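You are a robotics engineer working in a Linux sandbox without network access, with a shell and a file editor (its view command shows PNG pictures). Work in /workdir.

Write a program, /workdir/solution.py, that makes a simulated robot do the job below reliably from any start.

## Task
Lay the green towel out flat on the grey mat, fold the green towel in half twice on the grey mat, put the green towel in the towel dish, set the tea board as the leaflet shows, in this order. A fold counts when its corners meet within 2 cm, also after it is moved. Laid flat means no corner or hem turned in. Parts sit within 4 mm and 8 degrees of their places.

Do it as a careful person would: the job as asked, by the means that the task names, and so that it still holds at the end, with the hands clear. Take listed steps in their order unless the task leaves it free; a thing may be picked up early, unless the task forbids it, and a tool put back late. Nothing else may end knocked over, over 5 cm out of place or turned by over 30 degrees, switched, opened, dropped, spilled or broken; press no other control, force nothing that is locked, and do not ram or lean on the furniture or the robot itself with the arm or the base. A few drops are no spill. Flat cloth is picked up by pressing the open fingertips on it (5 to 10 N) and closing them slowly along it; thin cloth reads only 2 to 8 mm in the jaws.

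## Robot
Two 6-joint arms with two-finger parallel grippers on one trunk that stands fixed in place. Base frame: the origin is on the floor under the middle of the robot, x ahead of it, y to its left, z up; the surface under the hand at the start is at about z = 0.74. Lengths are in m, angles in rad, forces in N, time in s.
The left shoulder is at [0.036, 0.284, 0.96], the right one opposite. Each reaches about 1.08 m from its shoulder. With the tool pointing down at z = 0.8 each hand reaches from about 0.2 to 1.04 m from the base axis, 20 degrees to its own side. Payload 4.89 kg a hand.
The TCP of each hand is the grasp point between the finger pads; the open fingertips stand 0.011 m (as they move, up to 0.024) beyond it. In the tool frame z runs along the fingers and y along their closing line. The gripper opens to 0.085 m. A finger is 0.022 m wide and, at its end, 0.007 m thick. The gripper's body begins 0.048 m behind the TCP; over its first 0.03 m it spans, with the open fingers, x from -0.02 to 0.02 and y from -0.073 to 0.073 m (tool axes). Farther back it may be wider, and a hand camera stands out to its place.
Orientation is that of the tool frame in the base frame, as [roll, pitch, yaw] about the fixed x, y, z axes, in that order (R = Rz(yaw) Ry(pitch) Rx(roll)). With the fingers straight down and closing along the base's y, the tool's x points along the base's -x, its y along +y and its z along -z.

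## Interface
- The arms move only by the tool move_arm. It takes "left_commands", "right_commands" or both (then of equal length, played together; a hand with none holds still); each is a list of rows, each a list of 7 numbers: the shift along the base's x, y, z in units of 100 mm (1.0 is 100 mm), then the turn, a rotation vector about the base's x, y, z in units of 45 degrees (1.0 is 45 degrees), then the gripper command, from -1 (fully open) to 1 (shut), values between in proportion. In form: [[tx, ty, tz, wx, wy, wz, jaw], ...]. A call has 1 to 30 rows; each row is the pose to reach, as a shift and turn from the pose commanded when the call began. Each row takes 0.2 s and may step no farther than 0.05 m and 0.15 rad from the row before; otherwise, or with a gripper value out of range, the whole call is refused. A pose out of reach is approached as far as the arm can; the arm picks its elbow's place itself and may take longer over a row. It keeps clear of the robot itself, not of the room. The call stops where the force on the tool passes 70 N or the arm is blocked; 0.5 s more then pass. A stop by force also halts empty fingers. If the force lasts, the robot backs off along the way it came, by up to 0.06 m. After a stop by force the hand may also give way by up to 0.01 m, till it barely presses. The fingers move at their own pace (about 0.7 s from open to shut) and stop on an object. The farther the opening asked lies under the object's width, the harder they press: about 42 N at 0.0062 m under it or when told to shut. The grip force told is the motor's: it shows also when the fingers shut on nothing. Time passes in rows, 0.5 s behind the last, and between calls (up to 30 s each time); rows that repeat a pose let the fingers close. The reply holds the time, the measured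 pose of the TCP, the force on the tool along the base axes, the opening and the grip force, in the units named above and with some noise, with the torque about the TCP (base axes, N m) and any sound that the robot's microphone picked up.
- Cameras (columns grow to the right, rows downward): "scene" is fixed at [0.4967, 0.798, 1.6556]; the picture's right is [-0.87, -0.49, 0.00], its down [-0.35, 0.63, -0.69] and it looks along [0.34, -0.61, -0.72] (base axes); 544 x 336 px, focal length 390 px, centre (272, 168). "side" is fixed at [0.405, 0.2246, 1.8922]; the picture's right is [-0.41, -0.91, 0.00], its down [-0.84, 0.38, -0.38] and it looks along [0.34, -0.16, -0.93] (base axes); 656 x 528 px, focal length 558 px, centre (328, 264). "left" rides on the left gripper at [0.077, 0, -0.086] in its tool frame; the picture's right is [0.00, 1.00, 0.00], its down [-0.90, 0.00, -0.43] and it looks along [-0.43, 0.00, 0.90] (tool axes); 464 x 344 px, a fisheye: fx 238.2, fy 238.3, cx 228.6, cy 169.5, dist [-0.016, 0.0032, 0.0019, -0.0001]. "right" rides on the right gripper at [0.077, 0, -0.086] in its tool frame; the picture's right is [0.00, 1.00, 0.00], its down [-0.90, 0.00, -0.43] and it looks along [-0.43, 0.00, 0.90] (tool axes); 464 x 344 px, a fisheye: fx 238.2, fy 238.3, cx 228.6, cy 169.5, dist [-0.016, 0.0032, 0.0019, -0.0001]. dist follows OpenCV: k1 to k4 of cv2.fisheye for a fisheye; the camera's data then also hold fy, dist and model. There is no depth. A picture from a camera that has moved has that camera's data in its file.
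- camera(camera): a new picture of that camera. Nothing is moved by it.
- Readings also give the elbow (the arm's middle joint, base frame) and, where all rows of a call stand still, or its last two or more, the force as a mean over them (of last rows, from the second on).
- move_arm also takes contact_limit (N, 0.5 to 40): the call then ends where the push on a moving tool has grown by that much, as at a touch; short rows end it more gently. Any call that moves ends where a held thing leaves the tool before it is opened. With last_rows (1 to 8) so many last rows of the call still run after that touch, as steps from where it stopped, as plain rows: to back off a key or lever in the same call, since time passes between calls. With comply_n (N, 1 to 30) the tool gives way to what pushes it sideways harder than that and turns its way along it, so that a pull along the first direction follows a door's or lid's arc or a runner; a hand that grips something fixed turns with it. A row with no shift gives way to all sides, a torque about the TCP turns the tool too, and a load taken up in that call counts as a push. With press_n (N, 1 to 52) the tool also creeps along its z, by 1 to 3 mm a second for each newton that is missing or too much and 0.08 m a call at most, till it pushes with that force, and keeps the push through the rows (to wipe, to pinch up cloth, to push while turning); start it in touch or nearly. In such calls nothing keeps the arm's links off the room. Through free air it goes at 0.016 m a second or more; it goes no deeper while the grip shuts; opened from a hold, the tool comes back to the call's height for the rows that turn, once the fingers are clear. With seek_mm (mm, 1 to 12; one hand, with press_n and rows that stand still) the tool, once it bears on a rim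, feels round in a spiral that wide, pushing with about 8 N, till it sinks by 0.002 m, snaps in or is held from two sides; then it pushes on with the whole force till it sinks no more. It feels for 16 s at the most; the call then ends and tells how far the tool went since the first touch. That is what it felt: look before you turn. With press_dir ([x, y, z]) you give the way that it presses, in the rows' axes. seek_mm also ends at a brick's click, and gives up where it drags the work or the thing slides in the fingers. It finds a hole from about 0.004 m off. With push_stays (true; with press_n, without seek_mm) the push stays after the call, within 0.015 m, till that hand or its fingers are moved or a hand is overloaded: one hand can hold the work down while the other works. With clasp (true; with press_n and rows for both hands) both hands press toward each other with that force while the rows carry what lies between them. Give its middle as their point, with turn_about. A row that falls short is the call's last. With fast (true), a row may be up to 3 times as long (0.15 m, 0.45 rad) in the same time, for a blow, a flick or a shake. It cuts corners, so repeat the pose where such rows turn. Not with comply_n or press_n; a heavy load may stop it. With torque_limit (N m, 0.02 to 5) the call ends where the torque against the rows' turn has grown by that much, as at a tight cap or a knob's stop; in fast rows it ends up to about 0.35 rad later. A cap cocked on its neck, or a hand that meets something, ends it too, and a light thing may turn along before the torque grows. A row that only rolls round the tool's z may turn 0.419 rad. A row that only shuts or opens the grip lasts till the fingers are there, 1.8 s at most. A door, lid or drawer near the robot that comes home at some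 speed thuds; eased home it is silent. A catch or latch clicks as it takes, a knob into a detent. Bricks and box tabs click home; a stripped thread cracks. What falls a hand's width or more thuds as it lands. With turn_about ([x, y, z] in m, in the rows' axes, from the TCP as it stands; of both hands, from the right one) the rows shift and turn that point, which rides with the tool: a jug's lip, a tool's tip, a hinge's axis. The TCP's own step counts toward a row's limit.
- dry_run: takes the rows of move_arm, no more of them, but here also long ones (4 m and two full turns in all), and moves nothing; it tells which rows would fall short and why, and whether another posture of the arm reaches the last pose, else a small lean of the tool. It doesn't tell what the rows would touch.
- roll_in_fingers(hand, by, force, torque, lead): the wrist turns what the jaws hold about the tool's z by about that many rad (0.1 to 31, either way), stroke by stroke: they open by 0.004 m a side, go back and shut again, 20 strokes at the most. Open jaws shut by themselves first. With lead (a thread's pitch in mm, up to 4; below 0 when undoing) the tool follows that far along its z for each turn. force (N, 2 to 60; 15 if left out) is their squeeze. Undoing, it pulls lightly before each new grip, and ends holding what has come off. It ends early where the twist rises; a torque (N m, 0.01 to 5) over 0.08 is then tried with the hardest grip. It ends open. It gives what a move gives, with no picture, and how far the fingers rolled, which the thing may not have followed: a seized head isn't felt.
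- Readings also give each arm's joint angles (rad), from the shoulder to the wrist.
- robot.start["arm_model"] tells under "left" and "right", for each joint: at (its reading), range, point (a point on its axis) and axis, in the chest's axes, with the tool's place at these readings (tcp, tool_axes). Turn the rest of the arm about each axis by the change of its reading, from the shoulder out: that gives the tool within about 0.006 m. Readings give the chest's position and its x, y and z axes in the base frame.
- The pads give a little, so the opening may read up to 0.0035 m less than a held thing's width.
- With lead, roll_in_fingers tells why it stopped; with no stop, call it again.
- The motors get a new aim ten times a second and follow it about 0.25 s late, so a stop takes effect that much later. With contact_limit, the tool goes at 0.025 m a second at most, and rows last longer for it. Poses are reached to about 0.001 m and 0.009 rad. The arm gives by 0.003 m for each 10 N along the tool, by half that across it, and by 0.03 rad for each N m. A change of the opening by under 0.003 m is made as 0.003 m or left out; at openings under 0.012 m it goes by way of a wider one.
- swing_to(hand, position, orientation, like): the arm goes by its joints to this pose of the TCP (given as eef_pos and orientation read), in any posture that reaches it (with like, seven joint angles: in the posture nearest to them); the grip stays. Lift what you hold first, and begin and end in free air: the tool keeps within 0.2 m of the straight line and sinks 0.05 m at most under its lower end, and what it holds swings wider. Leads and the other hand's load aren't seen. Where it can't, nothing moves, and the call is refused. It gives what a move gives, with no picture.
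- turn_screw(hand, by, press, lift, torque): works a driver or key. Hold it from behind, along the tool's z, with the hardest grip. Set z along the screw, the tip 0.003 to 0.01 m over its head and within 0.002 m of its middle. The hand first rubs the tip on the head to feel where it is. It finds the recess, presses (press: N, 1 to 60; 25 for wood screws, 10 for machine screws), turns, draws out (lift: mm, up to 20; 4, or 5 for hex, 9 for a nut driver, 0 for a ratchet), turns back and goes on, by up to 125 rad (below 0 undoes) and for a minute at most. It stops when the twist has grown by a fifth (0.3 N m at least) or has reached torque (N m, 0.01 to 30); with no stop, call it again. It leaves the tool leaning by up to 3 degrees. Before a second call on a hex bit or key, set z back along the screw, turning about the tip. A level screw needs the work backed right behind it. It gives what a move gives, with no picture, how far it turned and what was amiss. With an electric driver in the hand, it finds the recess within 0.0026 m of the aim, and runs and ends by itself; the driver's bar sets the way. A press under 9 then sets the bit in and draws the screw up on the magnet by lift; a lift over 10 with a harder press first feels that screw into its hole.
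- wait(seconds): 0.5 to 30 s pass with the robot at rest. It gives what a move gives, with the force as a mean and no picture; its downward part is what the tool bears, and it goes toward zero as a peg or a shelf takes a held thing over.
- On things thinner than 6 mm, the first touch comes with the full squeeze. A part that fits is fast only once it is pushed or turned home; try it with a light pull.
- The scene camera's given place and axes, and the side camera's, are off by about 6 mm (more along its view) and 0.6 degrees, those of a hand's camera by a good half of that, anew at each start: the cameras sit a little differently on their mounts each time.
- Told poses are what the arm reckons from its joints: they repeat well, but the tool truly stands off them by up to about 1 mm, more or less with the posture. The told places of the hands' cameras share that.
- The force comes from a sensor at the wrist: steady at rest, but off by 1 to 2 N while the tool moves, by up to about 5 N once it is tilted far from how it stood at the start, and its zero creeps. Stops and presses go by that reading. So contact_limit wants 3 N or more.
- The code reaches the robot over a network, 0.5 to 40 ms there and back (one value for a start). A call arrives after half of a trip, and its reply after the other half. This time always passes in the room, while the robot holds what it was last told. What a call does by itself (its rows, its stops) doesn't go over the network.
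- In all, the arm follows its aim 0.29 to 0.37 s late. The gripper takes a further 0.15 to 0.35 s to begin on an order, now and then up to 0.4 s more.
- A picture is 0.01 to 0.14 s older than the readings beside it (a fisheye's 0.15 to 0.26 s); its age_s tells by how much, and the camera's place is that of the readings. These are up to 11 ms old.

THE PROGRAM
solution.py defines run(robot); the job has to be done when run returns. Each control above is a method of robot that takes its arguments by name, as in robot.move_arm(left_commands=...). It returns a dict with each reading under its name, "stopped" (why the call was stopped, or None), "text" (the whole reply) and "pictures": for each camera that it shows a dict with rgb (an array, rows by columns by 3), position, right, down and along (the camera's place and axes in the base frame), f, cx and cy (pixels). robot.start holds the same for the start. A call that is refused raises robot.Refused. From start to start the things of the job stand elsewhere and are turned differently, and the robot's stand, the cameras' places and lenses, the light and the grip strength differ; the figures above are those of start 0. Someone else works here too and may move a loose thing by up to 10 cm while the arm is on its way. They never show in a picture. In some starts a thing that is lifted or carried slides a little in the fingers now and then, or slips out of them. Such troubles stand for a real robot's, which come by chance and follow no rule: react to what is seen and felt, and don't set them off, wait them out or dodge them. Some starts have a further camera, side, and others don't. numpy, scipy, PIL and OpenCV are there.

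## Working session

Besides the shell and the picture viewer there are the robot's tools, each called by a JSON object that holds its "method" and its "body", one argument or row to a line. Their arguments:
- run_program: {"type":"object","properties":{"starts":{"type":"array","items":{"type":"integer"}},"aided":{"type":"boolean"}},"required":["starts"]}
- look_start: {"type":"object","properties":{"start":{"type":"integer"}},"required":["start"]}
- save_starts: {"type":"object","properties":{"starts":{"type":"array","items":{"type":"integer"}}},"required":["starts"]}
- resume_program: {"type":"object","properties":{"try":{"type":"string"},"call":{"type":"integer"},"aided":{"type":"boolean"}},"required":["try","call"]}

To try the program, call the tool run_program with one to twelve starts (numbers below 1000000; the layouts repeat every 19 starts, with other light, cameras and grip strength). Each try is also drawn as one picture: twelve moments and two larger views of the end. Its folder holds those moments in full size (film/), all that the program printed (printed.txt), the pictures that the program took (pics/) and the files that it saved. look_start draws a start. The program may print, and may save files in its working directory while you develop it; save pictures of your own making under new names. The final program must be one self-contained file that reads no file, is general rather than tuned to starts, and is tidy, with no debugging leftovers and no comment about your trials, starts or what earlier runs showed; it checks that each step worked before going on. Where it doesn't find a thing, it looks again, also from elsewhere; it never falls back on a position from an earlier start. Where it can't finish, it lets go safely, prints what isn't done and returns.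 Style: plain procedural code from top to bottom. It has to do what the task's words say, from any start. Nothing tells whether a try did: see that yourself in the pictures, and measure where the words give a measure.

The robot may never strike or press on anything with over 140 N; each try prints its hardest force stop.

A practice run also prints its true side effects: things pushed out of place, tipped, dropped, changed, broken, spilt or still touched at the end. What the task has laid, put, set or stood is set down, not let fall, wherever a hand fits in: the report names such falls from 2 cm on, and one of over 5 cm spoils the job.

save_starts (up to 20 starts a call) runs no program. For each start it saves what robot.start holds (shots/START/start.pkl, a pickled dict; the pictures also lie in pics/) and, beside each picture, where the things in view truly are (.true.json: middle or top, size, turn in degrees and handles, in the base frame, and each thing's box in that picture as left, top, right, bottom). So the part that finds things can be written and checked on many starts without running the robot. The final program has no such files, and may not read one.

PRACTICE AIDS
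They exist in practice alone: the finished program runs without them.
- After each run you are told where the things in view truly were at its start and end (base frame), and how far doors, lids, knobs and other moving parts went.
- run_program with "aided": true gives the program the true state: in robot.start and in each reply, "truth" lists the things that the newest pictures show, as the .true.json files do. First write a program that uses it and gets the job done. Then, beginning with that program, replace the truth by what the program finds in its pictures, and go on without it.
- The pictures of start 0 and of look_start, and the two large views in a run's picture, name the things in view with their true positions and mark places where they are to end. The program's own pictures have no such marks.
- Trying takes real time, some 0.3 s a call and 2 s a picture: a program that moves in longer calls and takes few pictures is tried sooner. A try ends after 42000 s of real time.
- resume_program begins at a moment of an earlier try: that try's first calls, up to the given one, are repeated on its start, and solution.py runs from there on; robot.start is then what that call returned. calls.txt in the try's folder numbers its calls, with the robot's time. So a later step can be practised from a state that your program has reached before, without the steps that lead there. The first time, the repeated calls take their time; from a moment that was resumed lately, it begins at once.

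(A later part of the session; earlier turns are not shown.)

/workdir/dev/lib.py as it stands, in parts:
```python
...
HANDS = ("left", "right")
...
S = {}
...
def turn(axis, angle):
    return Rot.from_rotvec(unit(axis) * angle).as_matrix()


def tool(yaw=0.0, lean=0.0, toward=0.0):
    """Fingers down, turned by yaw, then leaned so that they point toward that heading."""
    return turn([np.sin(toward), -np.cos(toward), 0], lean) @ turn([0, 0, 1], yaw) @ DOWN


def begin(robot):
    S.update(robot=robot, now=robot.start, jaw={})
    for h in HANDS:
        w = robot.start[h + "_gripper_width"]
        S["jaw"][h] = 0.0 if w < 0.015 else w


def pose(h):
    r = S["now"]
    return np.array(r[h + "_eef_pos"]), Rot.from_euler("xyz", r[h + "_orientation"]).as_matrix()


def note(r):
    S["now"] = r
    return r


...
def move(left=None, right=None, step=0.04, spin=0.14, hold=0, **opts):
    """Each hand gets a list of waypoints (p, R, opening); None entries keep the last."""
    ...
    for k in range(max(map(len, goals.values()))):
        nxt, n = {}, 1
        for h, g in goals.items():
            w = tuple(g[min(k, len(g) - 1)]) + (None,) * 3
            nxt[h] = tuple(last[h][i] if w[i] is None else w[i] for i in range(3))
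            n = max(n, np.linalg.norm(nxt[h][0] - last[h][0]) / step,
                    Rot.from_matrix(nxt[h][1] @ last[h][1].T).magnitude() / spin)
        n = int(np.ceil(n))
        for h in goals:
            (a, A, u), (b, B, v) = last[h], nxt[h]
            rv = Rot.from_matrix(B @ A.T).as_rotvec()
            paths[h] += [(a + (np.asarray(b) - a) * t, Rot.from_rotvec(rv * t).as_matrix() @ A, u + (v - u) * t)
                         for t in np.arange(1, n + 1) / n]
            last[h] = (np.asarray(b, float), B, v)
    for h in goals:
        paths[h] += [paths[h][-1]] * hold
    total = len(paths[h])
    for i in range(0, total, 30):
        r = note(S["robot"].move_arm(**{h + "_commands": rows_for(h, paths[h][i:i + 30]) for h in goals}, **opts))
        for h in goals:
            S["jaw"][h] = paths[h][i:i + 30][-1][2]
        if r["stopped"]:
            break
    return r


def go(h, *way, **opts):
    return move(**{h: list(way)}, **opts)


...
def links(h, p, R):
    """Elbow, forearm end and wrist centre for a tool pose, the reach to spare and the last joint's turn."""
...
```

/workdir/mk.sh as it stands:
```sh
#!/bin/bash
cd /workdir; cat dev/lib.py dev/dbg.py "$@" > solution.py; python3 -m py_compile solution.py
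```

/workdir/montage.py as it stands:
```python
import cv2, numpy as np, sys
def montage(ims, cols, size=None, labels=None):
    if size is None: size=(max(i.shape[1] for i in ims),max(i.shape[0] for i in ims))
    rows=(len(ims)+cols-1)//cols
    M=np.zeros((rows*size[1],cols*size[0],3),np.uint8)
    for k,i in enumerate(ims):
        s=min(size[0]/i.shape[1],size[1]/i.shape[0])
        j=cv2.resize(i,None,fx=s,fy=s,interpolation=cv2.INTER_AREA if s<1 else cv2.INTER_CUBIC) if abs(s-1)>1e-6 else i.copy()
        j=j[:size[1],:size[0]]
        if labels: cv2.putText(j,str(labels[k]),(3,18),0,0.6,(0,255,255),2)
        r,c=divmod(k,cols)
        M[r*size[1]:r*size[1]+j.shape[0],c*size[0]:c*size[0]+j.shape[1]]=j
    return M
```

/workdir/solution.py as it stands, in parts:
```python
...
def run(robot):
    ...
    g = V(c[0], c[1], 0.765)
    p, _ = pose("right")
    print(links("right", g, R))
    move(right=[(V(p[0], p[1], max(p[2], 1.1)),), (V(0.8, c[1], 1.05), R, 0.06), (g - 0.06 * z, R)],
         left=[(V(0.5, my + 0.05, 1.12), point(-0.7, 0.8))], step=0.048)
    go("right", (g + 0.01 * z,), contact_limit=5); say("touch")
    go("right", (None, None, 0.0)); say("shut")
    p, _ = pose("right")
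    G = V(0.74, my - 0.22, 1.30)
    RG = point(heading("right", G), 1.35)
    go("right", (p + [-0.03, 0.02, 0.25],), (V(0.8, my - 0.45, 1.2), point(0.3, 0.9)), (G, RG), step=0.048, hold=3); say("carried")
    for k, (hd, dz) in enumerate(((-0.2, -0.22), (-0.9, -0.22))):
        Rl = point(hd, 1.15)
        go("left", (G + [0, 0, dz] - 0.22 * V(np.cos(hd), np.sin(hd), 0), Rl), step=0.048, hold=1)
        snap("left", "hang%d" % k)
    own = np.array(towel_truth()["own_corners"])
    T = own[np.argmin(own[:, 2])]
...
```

View /workdir/v/a.png

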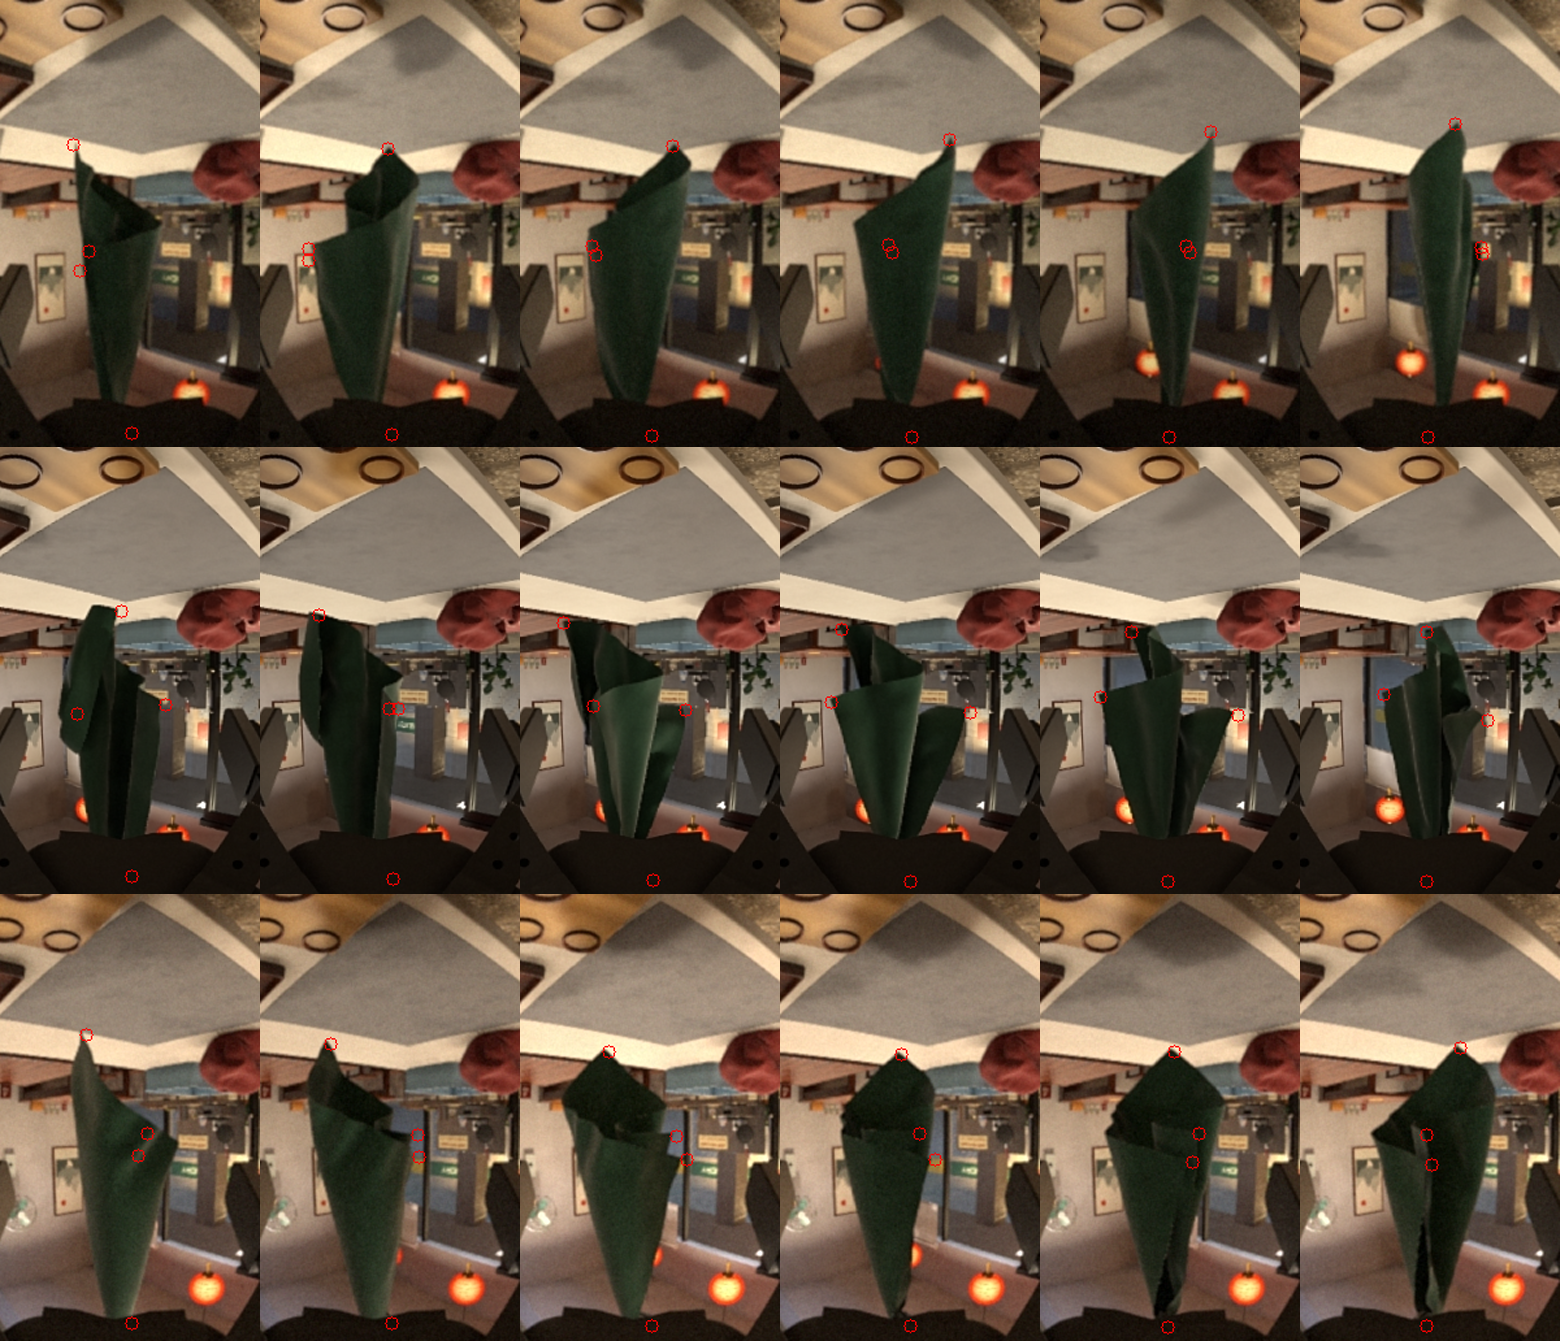

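View /workdir/v/b.png

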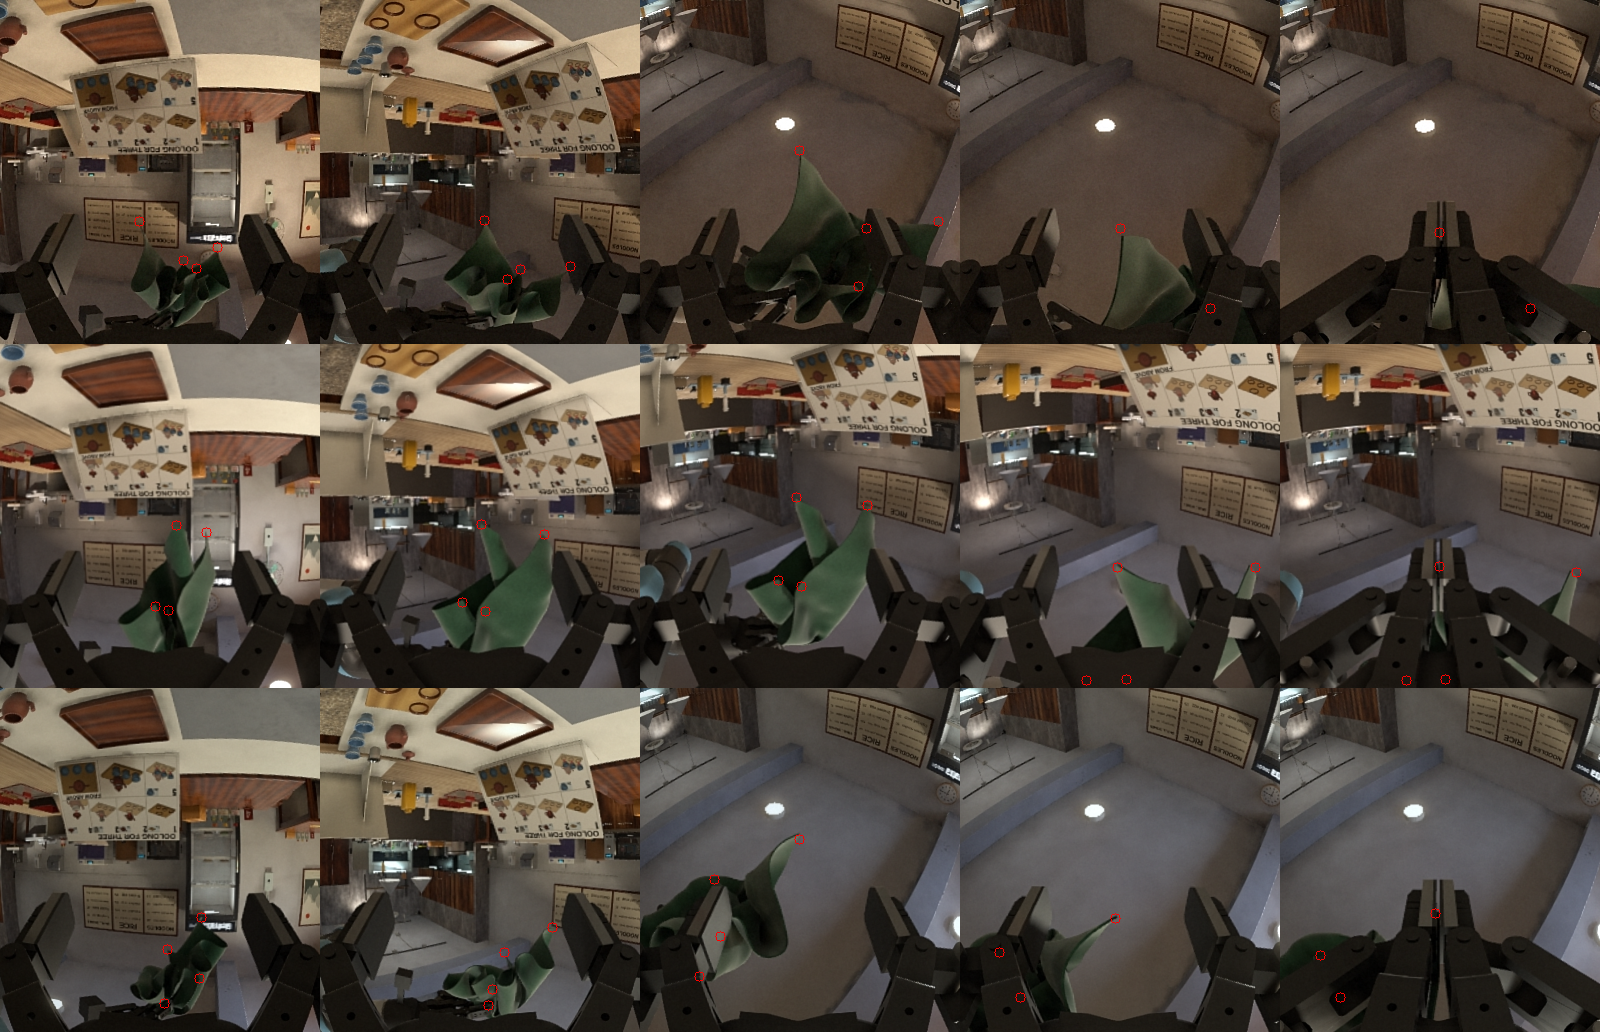

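```bash
cd /workdir
cat > dev/dbg.py <<'E'

import pickle as _pk, time as _time
_N = [0]
_T0 = _time.time()
def log(*a):
    with open("log.txt", "a") as f: print(*a, file=f)

def keep(name, obj):
    _N[0] += 1
    _pk.dump(obj, open(f"k{_N[0]:03d}_{name}.pkl", "wb"))

def truth(name, r=None):
    r = r or S["now"]
    return [x for x in (r.get("truth") or []) if x["name"] == name]

def snap(cam, name=""):
    r = S["robot"].camera(camera=cam)
    p = dict(r["pictures"][cam]); p["truth"] = r.get("truth"); p["tcp"] = {h: pose(h) for h in HANDS}
    keep(cam + "_" + name, p)
    t = truth("green towel", r)
    if t:
        log("   towel", name, "open", t[0].get("lies_open"), "own", t[0].get("own_corners"), "top", t[0].get("top_z"))
        S["own"] = np.array(t[0]["own_corners"])
    return p

def own():
    t = truth("green towel")
    if not t:
        for cam in ("side", "scene", "left", "right"):
            t = truth("green towel", S["robot"].camera(camera=cam))
            if t: break
    return np.array(t[0]["own_corners"])

def say(tag, r=None):
    r = r or S["now"]
    extra = [l for l in r["text"].split("\n") if not l.startswith(("left_", "right_", "time_s", "chest", "stopped")) and "joints allow" not in l]
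    log(tag, "t=%.1f" % r["time_s"], "wall=%.0f" % (_time.time() - _T0), (r["stopped"] or "")[:60], *[f"| {h[0]} {r[h+'_eef_pos']} F{r[h+'_wrist_force']} w={r[h+'_gripper_width']}" for h in HANDS], *extra)

def V(*a): return np.array(a, float)
def flat(a): return V(np.cos(a), np.sin(a), 0)
def heading(h, p):
    return np.arctan2(p[1] - (0.42 if h == "left" else -0.42), p[0] - 0.06)
def point(head, lean, roll=0.0):
    return tool(head, lean, head) @ turn([0, 0, 1], roll)
def tip_len(w):
    return 0.024 - 0.05715 * (1 - np.sqrt(1 - ((w / 2 - 0.0054) / 0.05715) ** 2))
def over(xy, R, w, z=0.741):
    """TCP at which the fingertips just touch the surface at xy."""
    low = R[:, 2] * tip_len(w) + R[:, 0] * 0.011 * np.clip(-R[2, 0] * 10, -1, 1)
    return V(xy[0], xy[1], z) - low
def pinch(h, xy, R, w=0.045, force=7, z=0.743):
    p = over(xy, R, w, z)
    go(h, (p + [0, 0, 0.05], R, w), (p + [0, 0, 0.004],), step=0.045)
    go(h, (None,), hold=3, press_n=force, press_dir=[0, 0, -1]); say("pressed")
    go(h, *[(None, None, w * (1 - t)) for t in np.arange(1, 7) / 6], hold=1, press_n=force, press_dir=[0, 0, -1]); say("pinched")
def need_lean(h, xy, head, z=0.76, spare=0.025):
    for lean in np.arange(0, 1.3, 0.05):
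        if links(h, V(xy[0], xy[1], z), point(head, lean))["spare"] > spare: break
    return lean
def survey(my, name):
    go("left", (pose("left")[0] * [1, 1, 0] + [0, 0, max(0.9, pose("left")[0][2])],), (V(0.76, my, 1.08), point(0, 0.12), 0.085), step=0.048, hold=1)
    return snap("left", name)
def take_heap():
    c = np.array(truth("green towel")[0]["centre"])
    my = S["my"] = truth("grey mat")[0]["top"][1]
    R = tool(-0.3, 0.45, -0.7)
    z = R[:, 2]
    g = V(c[0], c[1], 0.77)
    p, _ = pose("right")
    move(right=[(V(p[0], p[1], max(p[2], 1.1)),), (V(0.8, c[1], 1.05), R, 0.06), (g - 0.06 * z, R), (g,)],
         left=[(V(0.5, my + 0.05, 1.12), point(-0.7, 0.8))], step=0.048)
    go("right", (None, None, 0.0)); say("shut")
    return my
def hand_over(my):
    p, _ = pose("right")
    G = V(0.74, my - 0.22, 1.28)
    move(right=[(p + [-0.03, 0.02, 0.25],), (V(0.8, my - 0.45, 1.2), point(0.3, 0.9)), (G, point(heading("right", G), 1.35))],
         left=[(V(0.56, my - 0.02, 1.0), point(-0.7, 1.8), 0.07)], step=0.048, hold=3); say("carried")
    snap("left", "bell")
    T = S["own"][np.argmin(S["own"][:, 2])]
    Rl = point(-0.7, 1.9)
    t = T + [0, 0, 0.008]
    go("left", (t - 0.08 * Rl[:, 2], Rl), (t,))
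    go("left", (None, None, 0.0)); say("corner")
    H = V(0.74, my - 0.10, 1.24)
    d = np.linalg.norm(pose("right")[0] - pose("left")[0])
    move(left=[(H, point(-0.7, 1.2))], right=[(H + 0.8 * d * V(0.3, -0.95, 0), point(0.5, 1.2))])
    go("right", (None, None, 0.085))
    return H
E
cat > dev/e3.py <<'E'

def run(robot):
    begin(robot)
    my = take_heap()
    H = hand_over(my)
    hd = heading("right", H)
    eye = H + [0, 0, -0.25] - 0.25 * flat(hd)
    pr = pose("right")[0]
    move(right=[(pr - 0.08 * pose("right")[1][:, 2],), (eye, point(hd, 0.8))], left=[(H, point(-0.7, 0.9)), (H, point(-0.3, 0.9))], hold=3); say("hang")
    snap("right", "hang")
    rows = [[0, 0, z, 0, 0, 0, 1] for z in (0.6, -0.3, 0.6, -0.3, 0.6, -0.3, 0, 0, 0, 0)]
    note(robot.move_arm(left_commands=rows, fast=True)); say("shaken")
    snap("right", "shaken")
    rows = [[0, y, 0, 0, 0, 0, 1] for y in (0.6, -0.6, 0.6, -0.6, 0.6, -0.6, 0, 0, 0, 0, 0, 0)]
    note(robot.move_arm(left_commands=rows, fast=True)); say("shaken2")
    snap("right", "shaken2")
    a, b = V(0.68, my - 0.13, 1.16), V(0.96, my + 0.17, 0.78)
    move(left=[(a, point(0, 0.7)), (b, point(0.2, 0.7))], right=[(V(0.5, my - 0.45, 1.05), point(hd, 0.8))]); say("laid")
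    go("left", (None, None, 0.06))
    survey(my, "kite")
E
./mk.sh dev/e3.py
```

```text
(no output)
```

{"method": "run_program", "body": {
  "starts": [0,1,3,5,6,9],
  "aided": true
}}

```text
start 0: the program ran to its end; ended at 39 s after 18 calls; force stops 0; side effects: none; picture: runs/004_start0/film.png
truly, at the start (base frame, m): green towel middle [0.973, -0.197, 0.758], its own corners [[0.983, -0.15, 0.741], [1.053, -0.249, 0.766], [0.984, -0.303, 0.741], [0.864, -0.089, 0.741]], 32% lying open; grey mat top [0.81, 0.37, 0.741], turned -90.0 degrees; towel dish top [0.885, 0.027, 0.744], turned -90.0 degrees; tea board middle [0.643, 0.024, 0.75], turned 92.0 degrees; clay teapot middle [0.761, -0.162, 0.766], turned -94.0 degrees; tea strainer middle [0.716, -0.289, 0.759], turned -172.0 degrees; teapot lid middle [0.779, -0.257, 0.756], turned -94.0 degrees; tasting cup middle [0.653, -0.111, 0.757], turned 87.0 degrees; tasting cup middle [0.642, -0.185, 0.757], turned -84.0 degrees; tasting cup middle [0.64, -0.26, 0.757], turned -64.0 degrees; leaflet middle [0.57, -0.447, 0.873], turned 0.0 degrees; brown sugar jar middle [0.605, -0.605, 0.807], turned 0.0 degrees; syrup stand middle [0.77, -0.65, 0.764], turned 0.0 degrees; pump collar middle [0.495, -0.63, 0.755], turned 0.0 degrees; honey jar middle [0.935, -0.605, 0.807], turned 0.0 degrees
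truly, at the end (base frame, m): green towel middle [0.866, -0.056, 0.756], its own corners [[0.777, 0.0, 0.78], [0.961, -0.014, 0.745], [0.83, -0.092, 0.756], [0.747, -0.085, 0.744]], 35% lying open; grey mat top [0.81, 0.37, 0.741], turned -90.0 degrees; towel dish top [0.885, 0.027, 0.744], turned -90.0 degrees; tea board middle [0.643, 0.024, 0.75], turned 92.0 degrees; clay teapot middle [0.761, -0.162, 0.766], turned -94.0 degrees; tea strainer middle [0.716, -0.289, 0.759], turned -172.0 degrees; teapot lid middle [0.779, -0.257, 0.756], turned -94.0 degrees; tasting cup middle [0.653, -0.111, 0.757], turned 87.0 degrees; tasting cup middle [0.642, -0.185, 0.757], turned -84.0 degrees; tasting cup middle [0.64, -0.26, 0.757], turned -64.0 degrees; red staff t-shirt middle [0.787, 0.693, 0.786], its own corners (two of the hem, then the upper outer ends) [[0.829, 0.792, 0.742], [0.811, 0.76, 0.741], [0.747, 0.79, 0.77], [0.761, 0.79, 0.744]], the middle of its top edge [0.765, 0.635, 0.818], 12% lying open; leaflet middle [0.57, -0.447, 0.873], turned 0.0 degrees

start 1: the program ran to its end; ended at 42 s after 18 calls; force stops 0; side effects: none; picture: runs/004_start1/film.png
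truly, at the start (base frame, m): green towel middle [0.935, -0.209, 0.76], its own corners [[0.973, -0.142, 0.741], [1.008, -0.274, 0.741], [0.902, -0.201, 0.791], [0.902, -0.085, 0.741]], 28% lying open; grey mat top [0.81, 0.37, 0.741], turned -90.0 degrees; towel dish top [0.885, 0.027, 0.744], turned -90.0 degrees; tea board middle [0.672, 0.113, 0.751], turned 94.0 degrees; clay teapot middle [0.734, -0.101, 0.766], turned -88.0 degrees; tea strainer middle [0.711, -0.262, 0.759], turned -79.0 degrees; teapot lid middle [0.781, -0.259, 0.756], turned -95.0 degrees; tasting cup middle [0.64, -0.066, 0.757], turned 58.0 degrees; tasting cup middle [0.653, -0.192, 0.757], turned -93.0 degrees; tasting cup middle [0.624, -0.267, 0.757], turned 140.0 degrees; leaflet middle [0.57, -0.447, 0.873], turned 0.0 degrees; brown sugar jar middle [0.605, -0.605, 0.807], turned 0.0 degrees; syrup stand middle [0.77, -0.65, 0.764], turned 0.0 degrees; honey jar middle [0.935, -0.605, 0.807], turned 0.0 degrees; pump collar middle [0.495, -0.63, 0.755], turned 0.0 degrees
truly, at the end (base frame, m): green towel middle [0.812, 0.029, 0.762], its own corners [[0.781, -0.018, 0.755], [0.724, 0.121, 0.766], [0.911, -0.011, 0.745], [0.747, -0.051, 0.741]], 31% lying open; grey mat top [0.81, 0.37, 0.741], turned -90.0 degrees; towel dish top [0.885, 0.027, 0.744], turned -90.0 degrees; tea board middle [0.672, 0.113, 0.751], turned 94.0 degrees; clay teapot middle [0.734, -0.101, 0.766], turned -88.0 degrees; tea strainer middle [0.711, -0.262, 0.759], turned -79.0 degrees; teapot lid middle [0.781, -0.259, 0.756], turned -95.0 degrees; tasting cup middle [0.64, -0.066, 0.757], turned 58.0 degrees; tasting cup middle [0.653, -0.192, 0.757], turned -93.0 degrees; tasting cup middle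 [0.624, -0.267, 0.757], turned 140.0 degrees; red staff t-shirt middle [0.787, 0.693, 0.786], its own corners (two of the hem, then the upper outer ends) [[0.829, 0.792, 0.742], [0.811, 0.76, 0.741], [0.747, 0.79, 0.77], [0.761, 0.79, 0.744]], the middle of its top edge [0.765, 0.635, 0.818], 12% lying open; leaflet middle [0.57, -0.447, 0.873], turned 0.0 degrees

start 3: the program ran to its end; ended at 42 s after 18 calls; force stops 0; side effects: none; picture: runs/004_start3/film.png
truly, at the start (base frame, m): green towel middle [0.945, -0.203, 0.764], its own corners [[0.981, -0.145, 0.762], [1.006, -0.266, 0.741], [0.917, -0.206, 0.796], [0.934, -0.113, 0.741]], 25% lying open; grey mat top [0.81, 0.37, 0.741], turned -90.0 degrees; towel dish top [0.885, 0.027, 0.744], turned -90.0 degrees; tea board middle [0.668, 0.039, 0.75], turned -86.0 degrees; clay teapot middle [0.71, -0.15, 0.766], turned -102.0 degrees; tea strainer middle [0.72, -0.275, 0.759], turned 125.0 degrees; teapot lid middle [0.804, -0.28, 0.756], turned -96.0 degrees; tasting cup middle [0.625, -0.101, 0.757], turned -92.0 degrees; tasting cup middle [0.619, -0.171, 0.757], turned -87.0 degrees; tasting cup middle [0.635, -0.269, 0.757], turned -79.0 degrees; leaflet middle [0.57, -0.447, 0.873], turned 0.0 degrees; brown sugar jar middle [0.605, -0.605, 0.807], turned 0.0 degrees; towel dish middle [0.885, 0.027, 0.75], turned -90.0 degrees; syrup stand middle [0.77, -0.65, 0.764], turned 0.0 degrees; honey jar middle [0.935, -0.605, 0.807], turned 0.0 degrees; pump collar middle [0.495, -0.63, 0.755], turned 0.0 degrees
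truly, at the end (base frame, m): green towel middle [0.887, -0.032, 0.757], its own corners [[0.787, -0.069, 0.745], [0.956, 0.093, 0.745], [0.979, -0.153, 0.741], [0.801, -0.076, 0.763]], 36% lying open; grey mat top [0.81, 0.37, 0.741], turned -90.0 degrees; towel dish top [0.885, 0.027, 0.744], turned -90.0 degrees; tea board middle [0.668, 0.039, 0.75], turned -86.0 degrees; clay teapot middle [0.71, -0.15, 0.766], turned -102.0 degrees; tea strainer middle [0.72, -0.275, 0.759], turned 125.0 degrees; teapot lid middle [0.804, -0.28, 0.756], turned -96.0 degrees; tasting cup middle [0.625, -0.101, 0.757], turned -92.0 degrees; tasting cup middle [0.619, -0.171, 0.757], turned -87.0 degrees; tasting cup middle [0.635, -0.269, 0.757], turned -79.0 degrees; red staff t-shirt middle [0.787, 0.693, 0.786], its own corners (two of the hem, then the upper outer ends) [[0.829, 0.792, 0.742], [0.811, 0.76, 0.741], [0.747, 0.79, 0.77], [0.761, 0.79, 0.744]], the middle of its top edge [0.765, 0.635, 0.818], 12% lying open; leaflet middle [0.57, -0.447, 0.873], turned 0.0 degrees

start 5: the program ran to its end; ended at 44 s after 18 calls; force stops 0; side effects: pressed on folding table with the arm or base; picture: runs/004_start5/film.png
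truly, at the start (base frame, m): green towel middle [0.935, -0.214, 0.759], its own corners [[0.974, -0.144, 0.741], [0.998, -0.277, 0.741], [0.902, -0.192, 0.776], [0.895, -0.11, 0.741]], 26% lying open; grey mat top [0.81, 0.37, 0.741], turned -90.0 degrees; towel dish top [0.885, 0.027, 0.744], turned -90.0 degrees; tea board middle [0.676, 0.031, 0.75], turned -82.0 degrees; clay teapot middle [0.726, -0.144, 0.766], turned 94.0 degrees; tea strainer middle [0.732, -0.299, 0.759], turned 3.0 degrees; teapot lid middle [0.779, -0.237, 0.756], turned -95.0 degrees; tasting cup middle [0.651, -0.119, 0.757], turned -86.0 degrees; tasting cup middle [0.622, -0.186, 0.757], turned -79.0 degrees; tasting cup middle [0.648, -0.269, 0.757], turned -10.0 degrees; leaflet middle [0.57, -0.447, 0.873], turned 0.0 degrees; brown sugar jar middle [0.605, -0.605, 0.807], turned 0.0 degrees
truly, at the end (base frame, m): green towel middle [0.865, -0.012, 0.761], its own corners [[0.917, 0.105, 0.745], [0.885, -0.071, 0.745], [0.74, -0.079, 0.771], [0.778, 0.087, 0.762]], 34% lying open; grey mat top [0.81, 0.37, 0.741], turned -90.0 degrees; towel dish top [0.885, 0.027, 0.744], turned -90.0 degrees; tea board middle [0.676, 0.031, 0.75], turned -82.0 degrees; clay teapot middle [0.726, -0.144, 0.766], turned 94.0 degrees; tea strainer middle [0.732, -0.299, 0.759], turned 3.0 degrees; teapot lid middle [0.779, -0.237, 0.756], turned -95.0 degrees; tasting cup middle [0.651, -0.119, 0.757], turned -86.0 degrees; tasting cup middle [0.622, -0.186, 0.757], turned -79.0 degrees; tasting cup middle [0.648, -0.269, 0.757], turned -10.0 degrees; red staff t-shirt middle [0.787, 0.693, 0.786], its own corners (two of the hem, then the upper outer ends) [[0.829, 0.792, 0.742], [0.811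, 0.76, 0.741], [0.747, 0.79, 0.77], [0.761, 0.79, 0.744]], the middle of its top edge [0.765, 0.635, 0.818], 12% lying open; leaflet middle [0.57, -0.447, 0.873], turned 0.0 degrees

start 6: the program ran to its end; ended at 38 s after 18 calls; force stops 0; side effects: none; picture: runs/004_start6/film.png
truly, at the start (base frame, m): green towel middle [0.919, -0.318, 0.76], its own corners [[0.963, -0.247, 0.741], [0.989, -0.376, 0.741], [0.889, -0.307, 0.781], [0.885, -0.214, 0.741]], 26% lying open; grey mat top [0.81, 0.27, 0.741], turned -90.0 degrees; towel dish top [0.885, -0.073, 0.744], turned -90.0 degrees; tea board middle [0.666, -0.048, 0.75], turned -106.0 degrees; clay teapot middle [0.742, -0.265, 0.766], turned -26.0 degrees; tea strainer middle [0.716, -0.382, 0.759], turned -162.0 degrees; teapot lid middle [0.785, -0.356, 0.756], turned -94.0 degrees; tasting cup middle [0.634, -0.205, 0.757], turned -9.0 degrees; tasting cup middle [0.625, -0.331, 0.757], turned -89.0 degrees; tasting cup middle [0.627, -0.394, 0.757], turned -4.0 degrees; leaflet middle [0.57, -0.546, 0.873], turned 0.0 degrees; brown sugar jar middle [0.605, -0.705, 0.807], turned 0.0 degrees; towel dish middle [0.885, -0.073, 0.75], turned -90.0 degrees
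truly, at the end (base frame, m): green towel middle [0.865, -0.14, 0.757], its own corners [[0.771, -0.109, 0.761], [0.961, -0.083, 0.746], [0.82, -0.234, 0.741], [0.759, -0.089, 0.755]], 37% lying open; grey mat top [0.81, 0.27, 0.741], turned -90.0 degrees; towel dish top [0.885, -0.073, 0.744], turned -90.0 degrees; tea board middle [0.666, -0.048, 0.75], turned -106.0 degrees; clay teapot middle [0.742, -0.265, 0.766], turned -26.0 degrees; tea strainer middle [0.716, -0.382, 0.759], turned -162.0 degrees; teapot lid middle [0.785, -0.356, 0.756], turned -94.0 degrees; tasting cup middle [0.634, -0.205, 0.757], turned -9.0 degrees; tasting cup middle [0.625, -0.331, 0.757], turned -89.0 degrees; tasting cup middle [0.627, -0.394, 0.757], turned -4.0 degrees; red staff t-shirt middle [0.786, 0.594, 0.786], its own corners (two of the hem, then the upper outer ends) [[0.829, 0.692, 0.742], [0.811, 0.66, 0.741], [0.747, 0.69, 0.77], [0.761, 0.69, 0.744]], the middle of its top edge [0.764, 0.535, 0.818], 12% lying open; leaflet middle [0.57, -0.546, 0.873], turned 0.0 degrees

start 9: the program ran to its end; ended at 33 s after 18 calls; force stops 0; side effects: tea cloth is still touched; picture: runs/004_start9/film.png
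truly, at the start (base frame, m): green towel middle [0.942, -0.167, 0.76], its own corners [[0.982, -0.095, 0.741], [1.015, -0.229, 0.741], [0.896, -0.156, 0.774], [0.918, -0.053, 0.741]], 31% lying open; grey mat top [0.81, 0.42, 0.741], turned -90.0 degrees; towel dish top [0.885, 0.077, 0.744], turned -90.0 degrees; tea board middle [0.673, 0.078, 0.75], turned -86.0 degrees; clay teapot middle [0.71, -0.089, 0.766], turned -94.0 degrees; tea strainer middle [0.78, -0.117, 0.759], turned -93.0 degrees; teapot lid middle [0.772, -0.206, 0.756], turned -91.0 degrees; tasting cup middle [0.613, -0.057, 0.757], turned -89.0 degrees; tasting cup middle [0.621, -0.156, 0.757], turned -79.0 degrees; tasting cup middle [0.632, -0.249, 0.757], turned -26.0 degrees; leaflet middle [0.57, -0.397, 0.873], turned 0.0 degrees; towel dish middle [0.885, 0.077, 0.75], turned -90.0 degrees; brown sugar jar middle [0.605, -0.555, 0.807], turned 0.0 degrees
truly, at the end (base frame, m): green towel middle [0.785, 0.303, 0.986], its own corners [[0.8, 0.366, 0.972], [0.792, 0.371, 1.132], [0.779, 0.288, 0.862], [0.8, 0.23, 0.795]], 15% lying open; grey mat top [0.81, 0.42, 0.741], turned -90.0 degrees; towel dish top [0.885, 0.077, 0.744], turned -90.0 degrees; tea board middle [0.673, 0.078, 0.75], turned -86.0 degrees; clay teapot middle [0.71, -0.089, 0.766], turned -94.0 degrees; tea strainer middle [0.78, -0.117, 0.759], turned -93.0 degrees; teapot lid middle [0.772, -0.206, 0.756], turned -91.0 degrees; tasting cup middle [0.613, -0.057, 0.757], turned -89.0 degrees; tasting cup middle [0.621, -0.156, 0.757], turned -79.0 degrees; tasting cup middle [0.632, -0.249, 0.757], turned -26.0 degrees
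```

```bash
cd /workdir; for s in 0 5 9; do echo == $s; cut -c1-260 runs/004_start$s/log.txt | head -6; done; tail -3 runs/004_start9/log.txt | cut -c1-300
```

```text
== 0
shut t=7.8 wall=22  | l [0.4995, 0.42, 1.1203] F[2.5, -0.5, 2.1] w=0.0851 | r [0.9733, -0.1974, 0.7744] F[-0.9, -1.6, 9.5] w=0.0064
carried t=10.7 wall=39  | l [0.5431, 0.3705, 1.0346] F[3.0, -0.9, 2.6] w=0.0733 | r [0.9508, -0.1817, 0.9577] F[-0.1, -0.5, 0.4] w=0.0061 left hand out of reach, approached as far as the arm can: row 6 (row 6: the arm can't take that pose from this posture; sh
   towel bell open 0.16 own [[0.974, -0.147, 0.776], [0.999, -0.26, 0.898], [0.997, -0.226, 0.824], [0.902, -0.141, 0.858]] top 0.961
corner t=15.7 wall=69  | l [0.6963, 0.1678, 0.925] F[3.3, -1.6, 1.3] w=0.0 | r [0.9506, -0.1829, 0.9567] F[0.0, -0.9, 0.7] w=0.0061 hardest press of base, trunk or arm so far: 41 N stops so far: 1
hang t=24.1 wall=97  | l [0.7399, 0.27, 1.2406] F[2.3, 0.3, 1.6] w=0.0 | r [0.5648, 0.0918, 0.9899] F[-0.6, 1.5, 0.6] w=0.0851 hardest press of base, trunk or arm so far: 41 N stops so far: 1
   towel hang open 0.35 own [[0.777, 0.0, 0.78], [0.961, -0.014, 0.745], [0.83, -0.092, 0.756], [0.747, -0.085, 0.744]] top 0.784
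== 5
shut t=10.8 wall=30  | l [0.4997, 0.4204, 1.1202] F[-1.4, 0.1, 0.0] w=0.0852 | r [0.9355, -0.2139, 0.7704] F[-0.6, -0.4, 2.4] w=0.0032
carried t=13.8 wall=43  | l [0.5429, 0.3697, 1.0347] F[-2.9, 0.7, -1.2] w=0.0732 | r [0.9127, -0.1991, 0.9574] F[0.2, -0.2, -0.1] w=0.0028 left hand out of reach, approached as far as the arm can: row 6 (row 6: the arm can't take that pose from this posture; s
   towel bell open 0.16 own [[0.94, -0.183, 0.771], [0.944, -0.273, 0.751], [0.881, -0.152, 0.857], [0.912, -0.154, 0.858]] top 0.955
corner t=20.1 wall=72  | l [0.6808, 0.1242, 0.9147] F[-2.8, 0.6, -1.1] w=0.0 | r [0.913, -0.2008, 0.9553] F[0.3, -0.3, -0.3] w=0.0028 hardest press of base, trunk or arm so far: 432 N stops so far: 1
hang t=28.8 wall=98  | l [0.7398, 0.2695, 1.2401] F[-0.7, 1.1, 1.4] w=0.0 | r [0.564, 0.0916, 0.9901] F[0.9, -0.5, -1.2] w=0.0852 hardest press of base, trunk or arm so far: 432 N stops so far: 1
   towel hang open 0.34 own [[0.917, 0.105, 0.745], [0.885, -0.071, 0.745], [0.74, -0.079, 0.771], [0.778, 0.087, 0.762]] top 0.801
== 9
shut t=7.6 wall=20  | l [0.4998, 0.4705, 1.1202] F[-0.1, 0.3, -2.2] w=0.0851 | r [0.942, -0.1667, 0.7712] F[1.1, 0.1, 2.3] w=0.0049
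carried t=13.1 wall=54  | l [0.5598, 0.4001, 1.0001] F[-1.9, -1.1, -4.0] w=0.0691 | r [0.7398, 0.2003, 1.2784] F[4.7, 3.8, 0.5] w=0.0043
   towel bell open 0.13 own [[0.709, 0.245, 1.166], [0.81, 0.218, 1.101], [0.746, 0.245, 1.095], [0.741, 0.233, 1.166]] top 1.31
corner t=18.7 wall=87  | l [0.7459, 0.245, 1.1025] F[-2.2, -1.1, -4.5] w=0.0023 | r [0.7399, 0.2002, 1.2785] F[4.4, 4.5, 0.5] w=0.0043
hang t=22.5 wall=108  | l [0.7431, 0.2812, 1.1678] F[-1.2, -0.8, -3.9] w=0.0023 | r [0.7561, 0.1816, 1.2596] F[4.2, 4.2, 0.6] w=0.0851 left hand out of reach, approached as far as the arm can: row 1 (row 1: joint 6 at its end (1 is at the shoulder); short by 0
   towel hang open 0.13 own [[0.697, 0.286, 1.179], [0.762, 0.303, 1.076], [0.737, 0.287, 1.164], [0.706, 0.275, 1.141]] top 1.275
   towel shaken2 open 0.12 own [[0.726, 0.267, 1.033], [0.734, 0.311, 1.085], [0.737, 0.287, 1.164], [0.702, 0.288, 0.95]] top 1.205
laid t=29.2 wall=138  | l [0.7397, 0.2811, 1.1674] F[-1.4, -0.8, -3.7] w=0.0023 | r [0.7301, 0.1603, 1.2387] F[4.1, 3.6, 0.6] w=0.0851 left hand out of reach, approached as far as the arm can: row 1 (row 1: joint 6 at its end (1 is at the shoulder); short by 0.003 m and 0.07 rad)
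   towel kite open 0.15 own [[0.801, 0.365, 0.972], [0.793, 0.37, 1.132], [0.78, 0.287, 0.863], [0.799, 0.228, 0.795]] top 1.178
```

```bash
cd /workdir; python3 -c "
from montage import *
import glob
ims=[cv2.imread(f) for f in sorted(glob.glob('runs/004_start5/film/*.png'))[:4]]+[cv2.imread(f) for f in sorted(glob.glob('runs/004_start9/film/*.png'))[4:12:2]]
cv2.imwrite('v/a.png',montage(ims,4,size=(400,250)))
"
```

```text
(no output)
```

View /workdir/v/a.png

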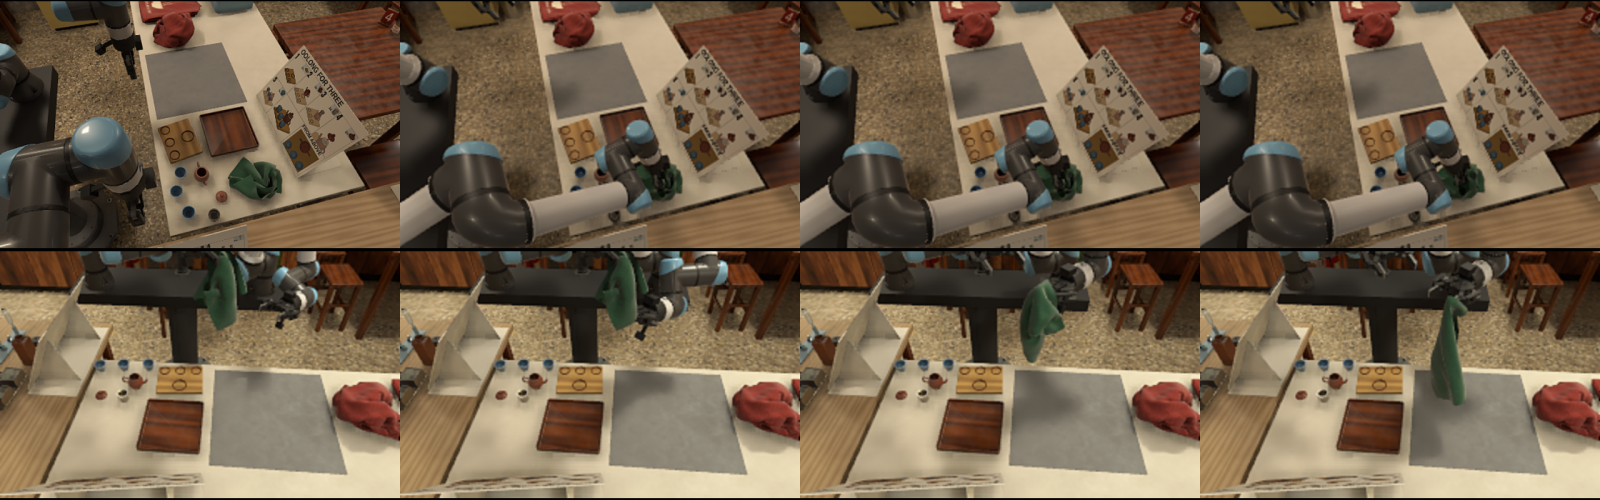

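```bash
cd /workdir
python3 - <<'E'
s=open('dev/lib.py').read()
s=s.replace('''    total = len(paths[h])
''','''    for h in goals:
        for p, R, _ in paths[h]:
            if not feasible(h, p, R, 0.0):
                log("INFEASIBLE", h, p.round(3), links(h, p, R))
                raise RuntimeError("infeasible path")
    total = len(paths[h])
''').replace('''        if r["stopped"]:
            break
''','''        if r["stopped"]:
            break
        if "out of reach" in r["text"]:
            say("SHORT")
            raise RuntimeError("short")
''')
s+='''

def feasible(h, p, R, spare=0.015):
    k = links(h, p, R)
    return k["spare"] > spare and k["skew"] < 0.93 and abs(k["roll"]) < 3.0 and min(k["end"][2], k["wrist"][2]) > 0.82
'''
open('dev/lib.py','w').write(s)
s=open('dev/dbg.py').read()
s=s.replace('''    return np.arctan2(p[1] - (0.42 if h == "left" else -0.42), p[0] - 0.06)''','''    d = V(p[0] - 0.06, p[1] - (0.42 if h == "left" else -0.42))
    return np.arctan2(d[1], d[0]) + (1 if h == "left" else -1) * np.arcsin(0.134 / np.linalg.norm(d))''')
s=s.replace("point(-0.7, 0.8))], step","point(-0.2, 0.8))], step")
s=s.replace("G = V(0.74, my - 0.22, 1.28)","G = V(0.74, my - 0.22, 1.30)")
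s=s.replace("(V(0.56, my - 0.02, 1.0), point(-0.7, 1.8), 0.07)","(V(0.58, my - 0.12, 1.08), point(-0.3, 1.4), 0.07)")
s=s.replace("Rl = point(-0.7, 1.9)","Rl = point(-0.3, 1.9)").replace("point(-0.7, 1.2))], right","point(-0.3, 1.2))], right")
open('dev/dbg.py','w').write(s)
s=open('dev/e3.py').read()
s=s.replace("(H, point(-0.7, 0.9)), (H, point(-0.3, 0.9))","(H, point(-0.2, 0.9))")
s=s.replace("a, b = V(0.68, my - 0.13, 1.16), V(0.96, my + 0.17, 0.78)","a, b = V(0.68, my - 0.13, 1.16), V(0.97, my + 0.17, 0.775)")
open('dev/e3.py','w').write(s)
E
cat > dev/fake.py <<'E'
"""Kinematic stand-in for the robot: runs solution.py offline to catch errors in paths."""
import sys, pickle, json, glob, os, numpy as np
from scipy.spatial.transform import Rotation as Rot
class Fake:
    class Refused(Exception): pass
    def __init__(s, i):
        s.start = pickle.load(open(f'/workdir/shots/{i}/start.pkl','rb'))
        th={}
        for f in glob.glob(f'/workdir/shots/{i}/pics/*.true.json'):
            for t in json.load(open(f))['things']: th[(t['name'],str(t.get('centre',t.get('top'))))]=t
        s.start['truth']=list(th.values()); s.now=dict(s.start); s.held=None
    def move_arm(s, **k):
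        n=dict(s.now)
        for h in ('left','right'):
            rows=k.get(h+'_commands')
            if rows:
                a=np.array([[0]*7]+rows,float); f=3 if k.get('fast') else 1
                assert len(rows)<=30 and np.linalg.norm(np.diff(a[:,:3],axis=0),axis=1).max()<=0.5*f
                n[h+'_eef_pos']=(np.array(n[h+'_eef_pos'])+a[-1,:3]*.1).round(4).tolist()
                n[h+'_orientation']=(Rot.from_rotvec(a[-1,3:6]*np.pi/4)*Rot.from_euler('xyz',n[h+'_orientation'])).as_euler('xyz').tolist()
                n[h+'_gripper_width']=max(0.0015,(1-a[-1,6])*.0425); n['time_s']=s.now['time_s']+.2*len(rows)+.5
                if a[-1,6]>.9 and s.now[h+'_gripper_width']>0.01: s.held=h
        if s.held:
            p=np.array(n[s.held+'_eef_pos'])
            for t in n['truth']:
                if t['name']=='green towel': t['own_corners']=(p+[[0,0,-.2],[.05,0,-.15],[0,.05,-.1],[0,0,0]]).tolist()
        s.now=n; return n
    def camera(s, camera): return s.now
    def wait(s, seconds): return s.now
if __name__=='__main__':
    os.makedirs('/tmp/fake',exist_ok=True); os.chdir('/tmp/fake')
    for i in map(int,sys.argv[1:]):
        if os.path.exists('log.txt'): os.remove('log.txt')
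        g={}; exec(compile(open('/workdir/solution.py').read(),'solution.py','exec'),g); r=Fake(i)
        try: g['run'](r); print(i,'ok',round(r.now['time_s']))
        except Exception as e:
            import traceback; print(i,traceback.format_exc()[-500:]); print(open('log.txt').read()[-500:])
E
./mk.sh dev/e3.py; python3 dev/fake.py 0 6 7 9
```

```text
0 ok 32
6 ok 32
7 ok 32
9 ok 32
```

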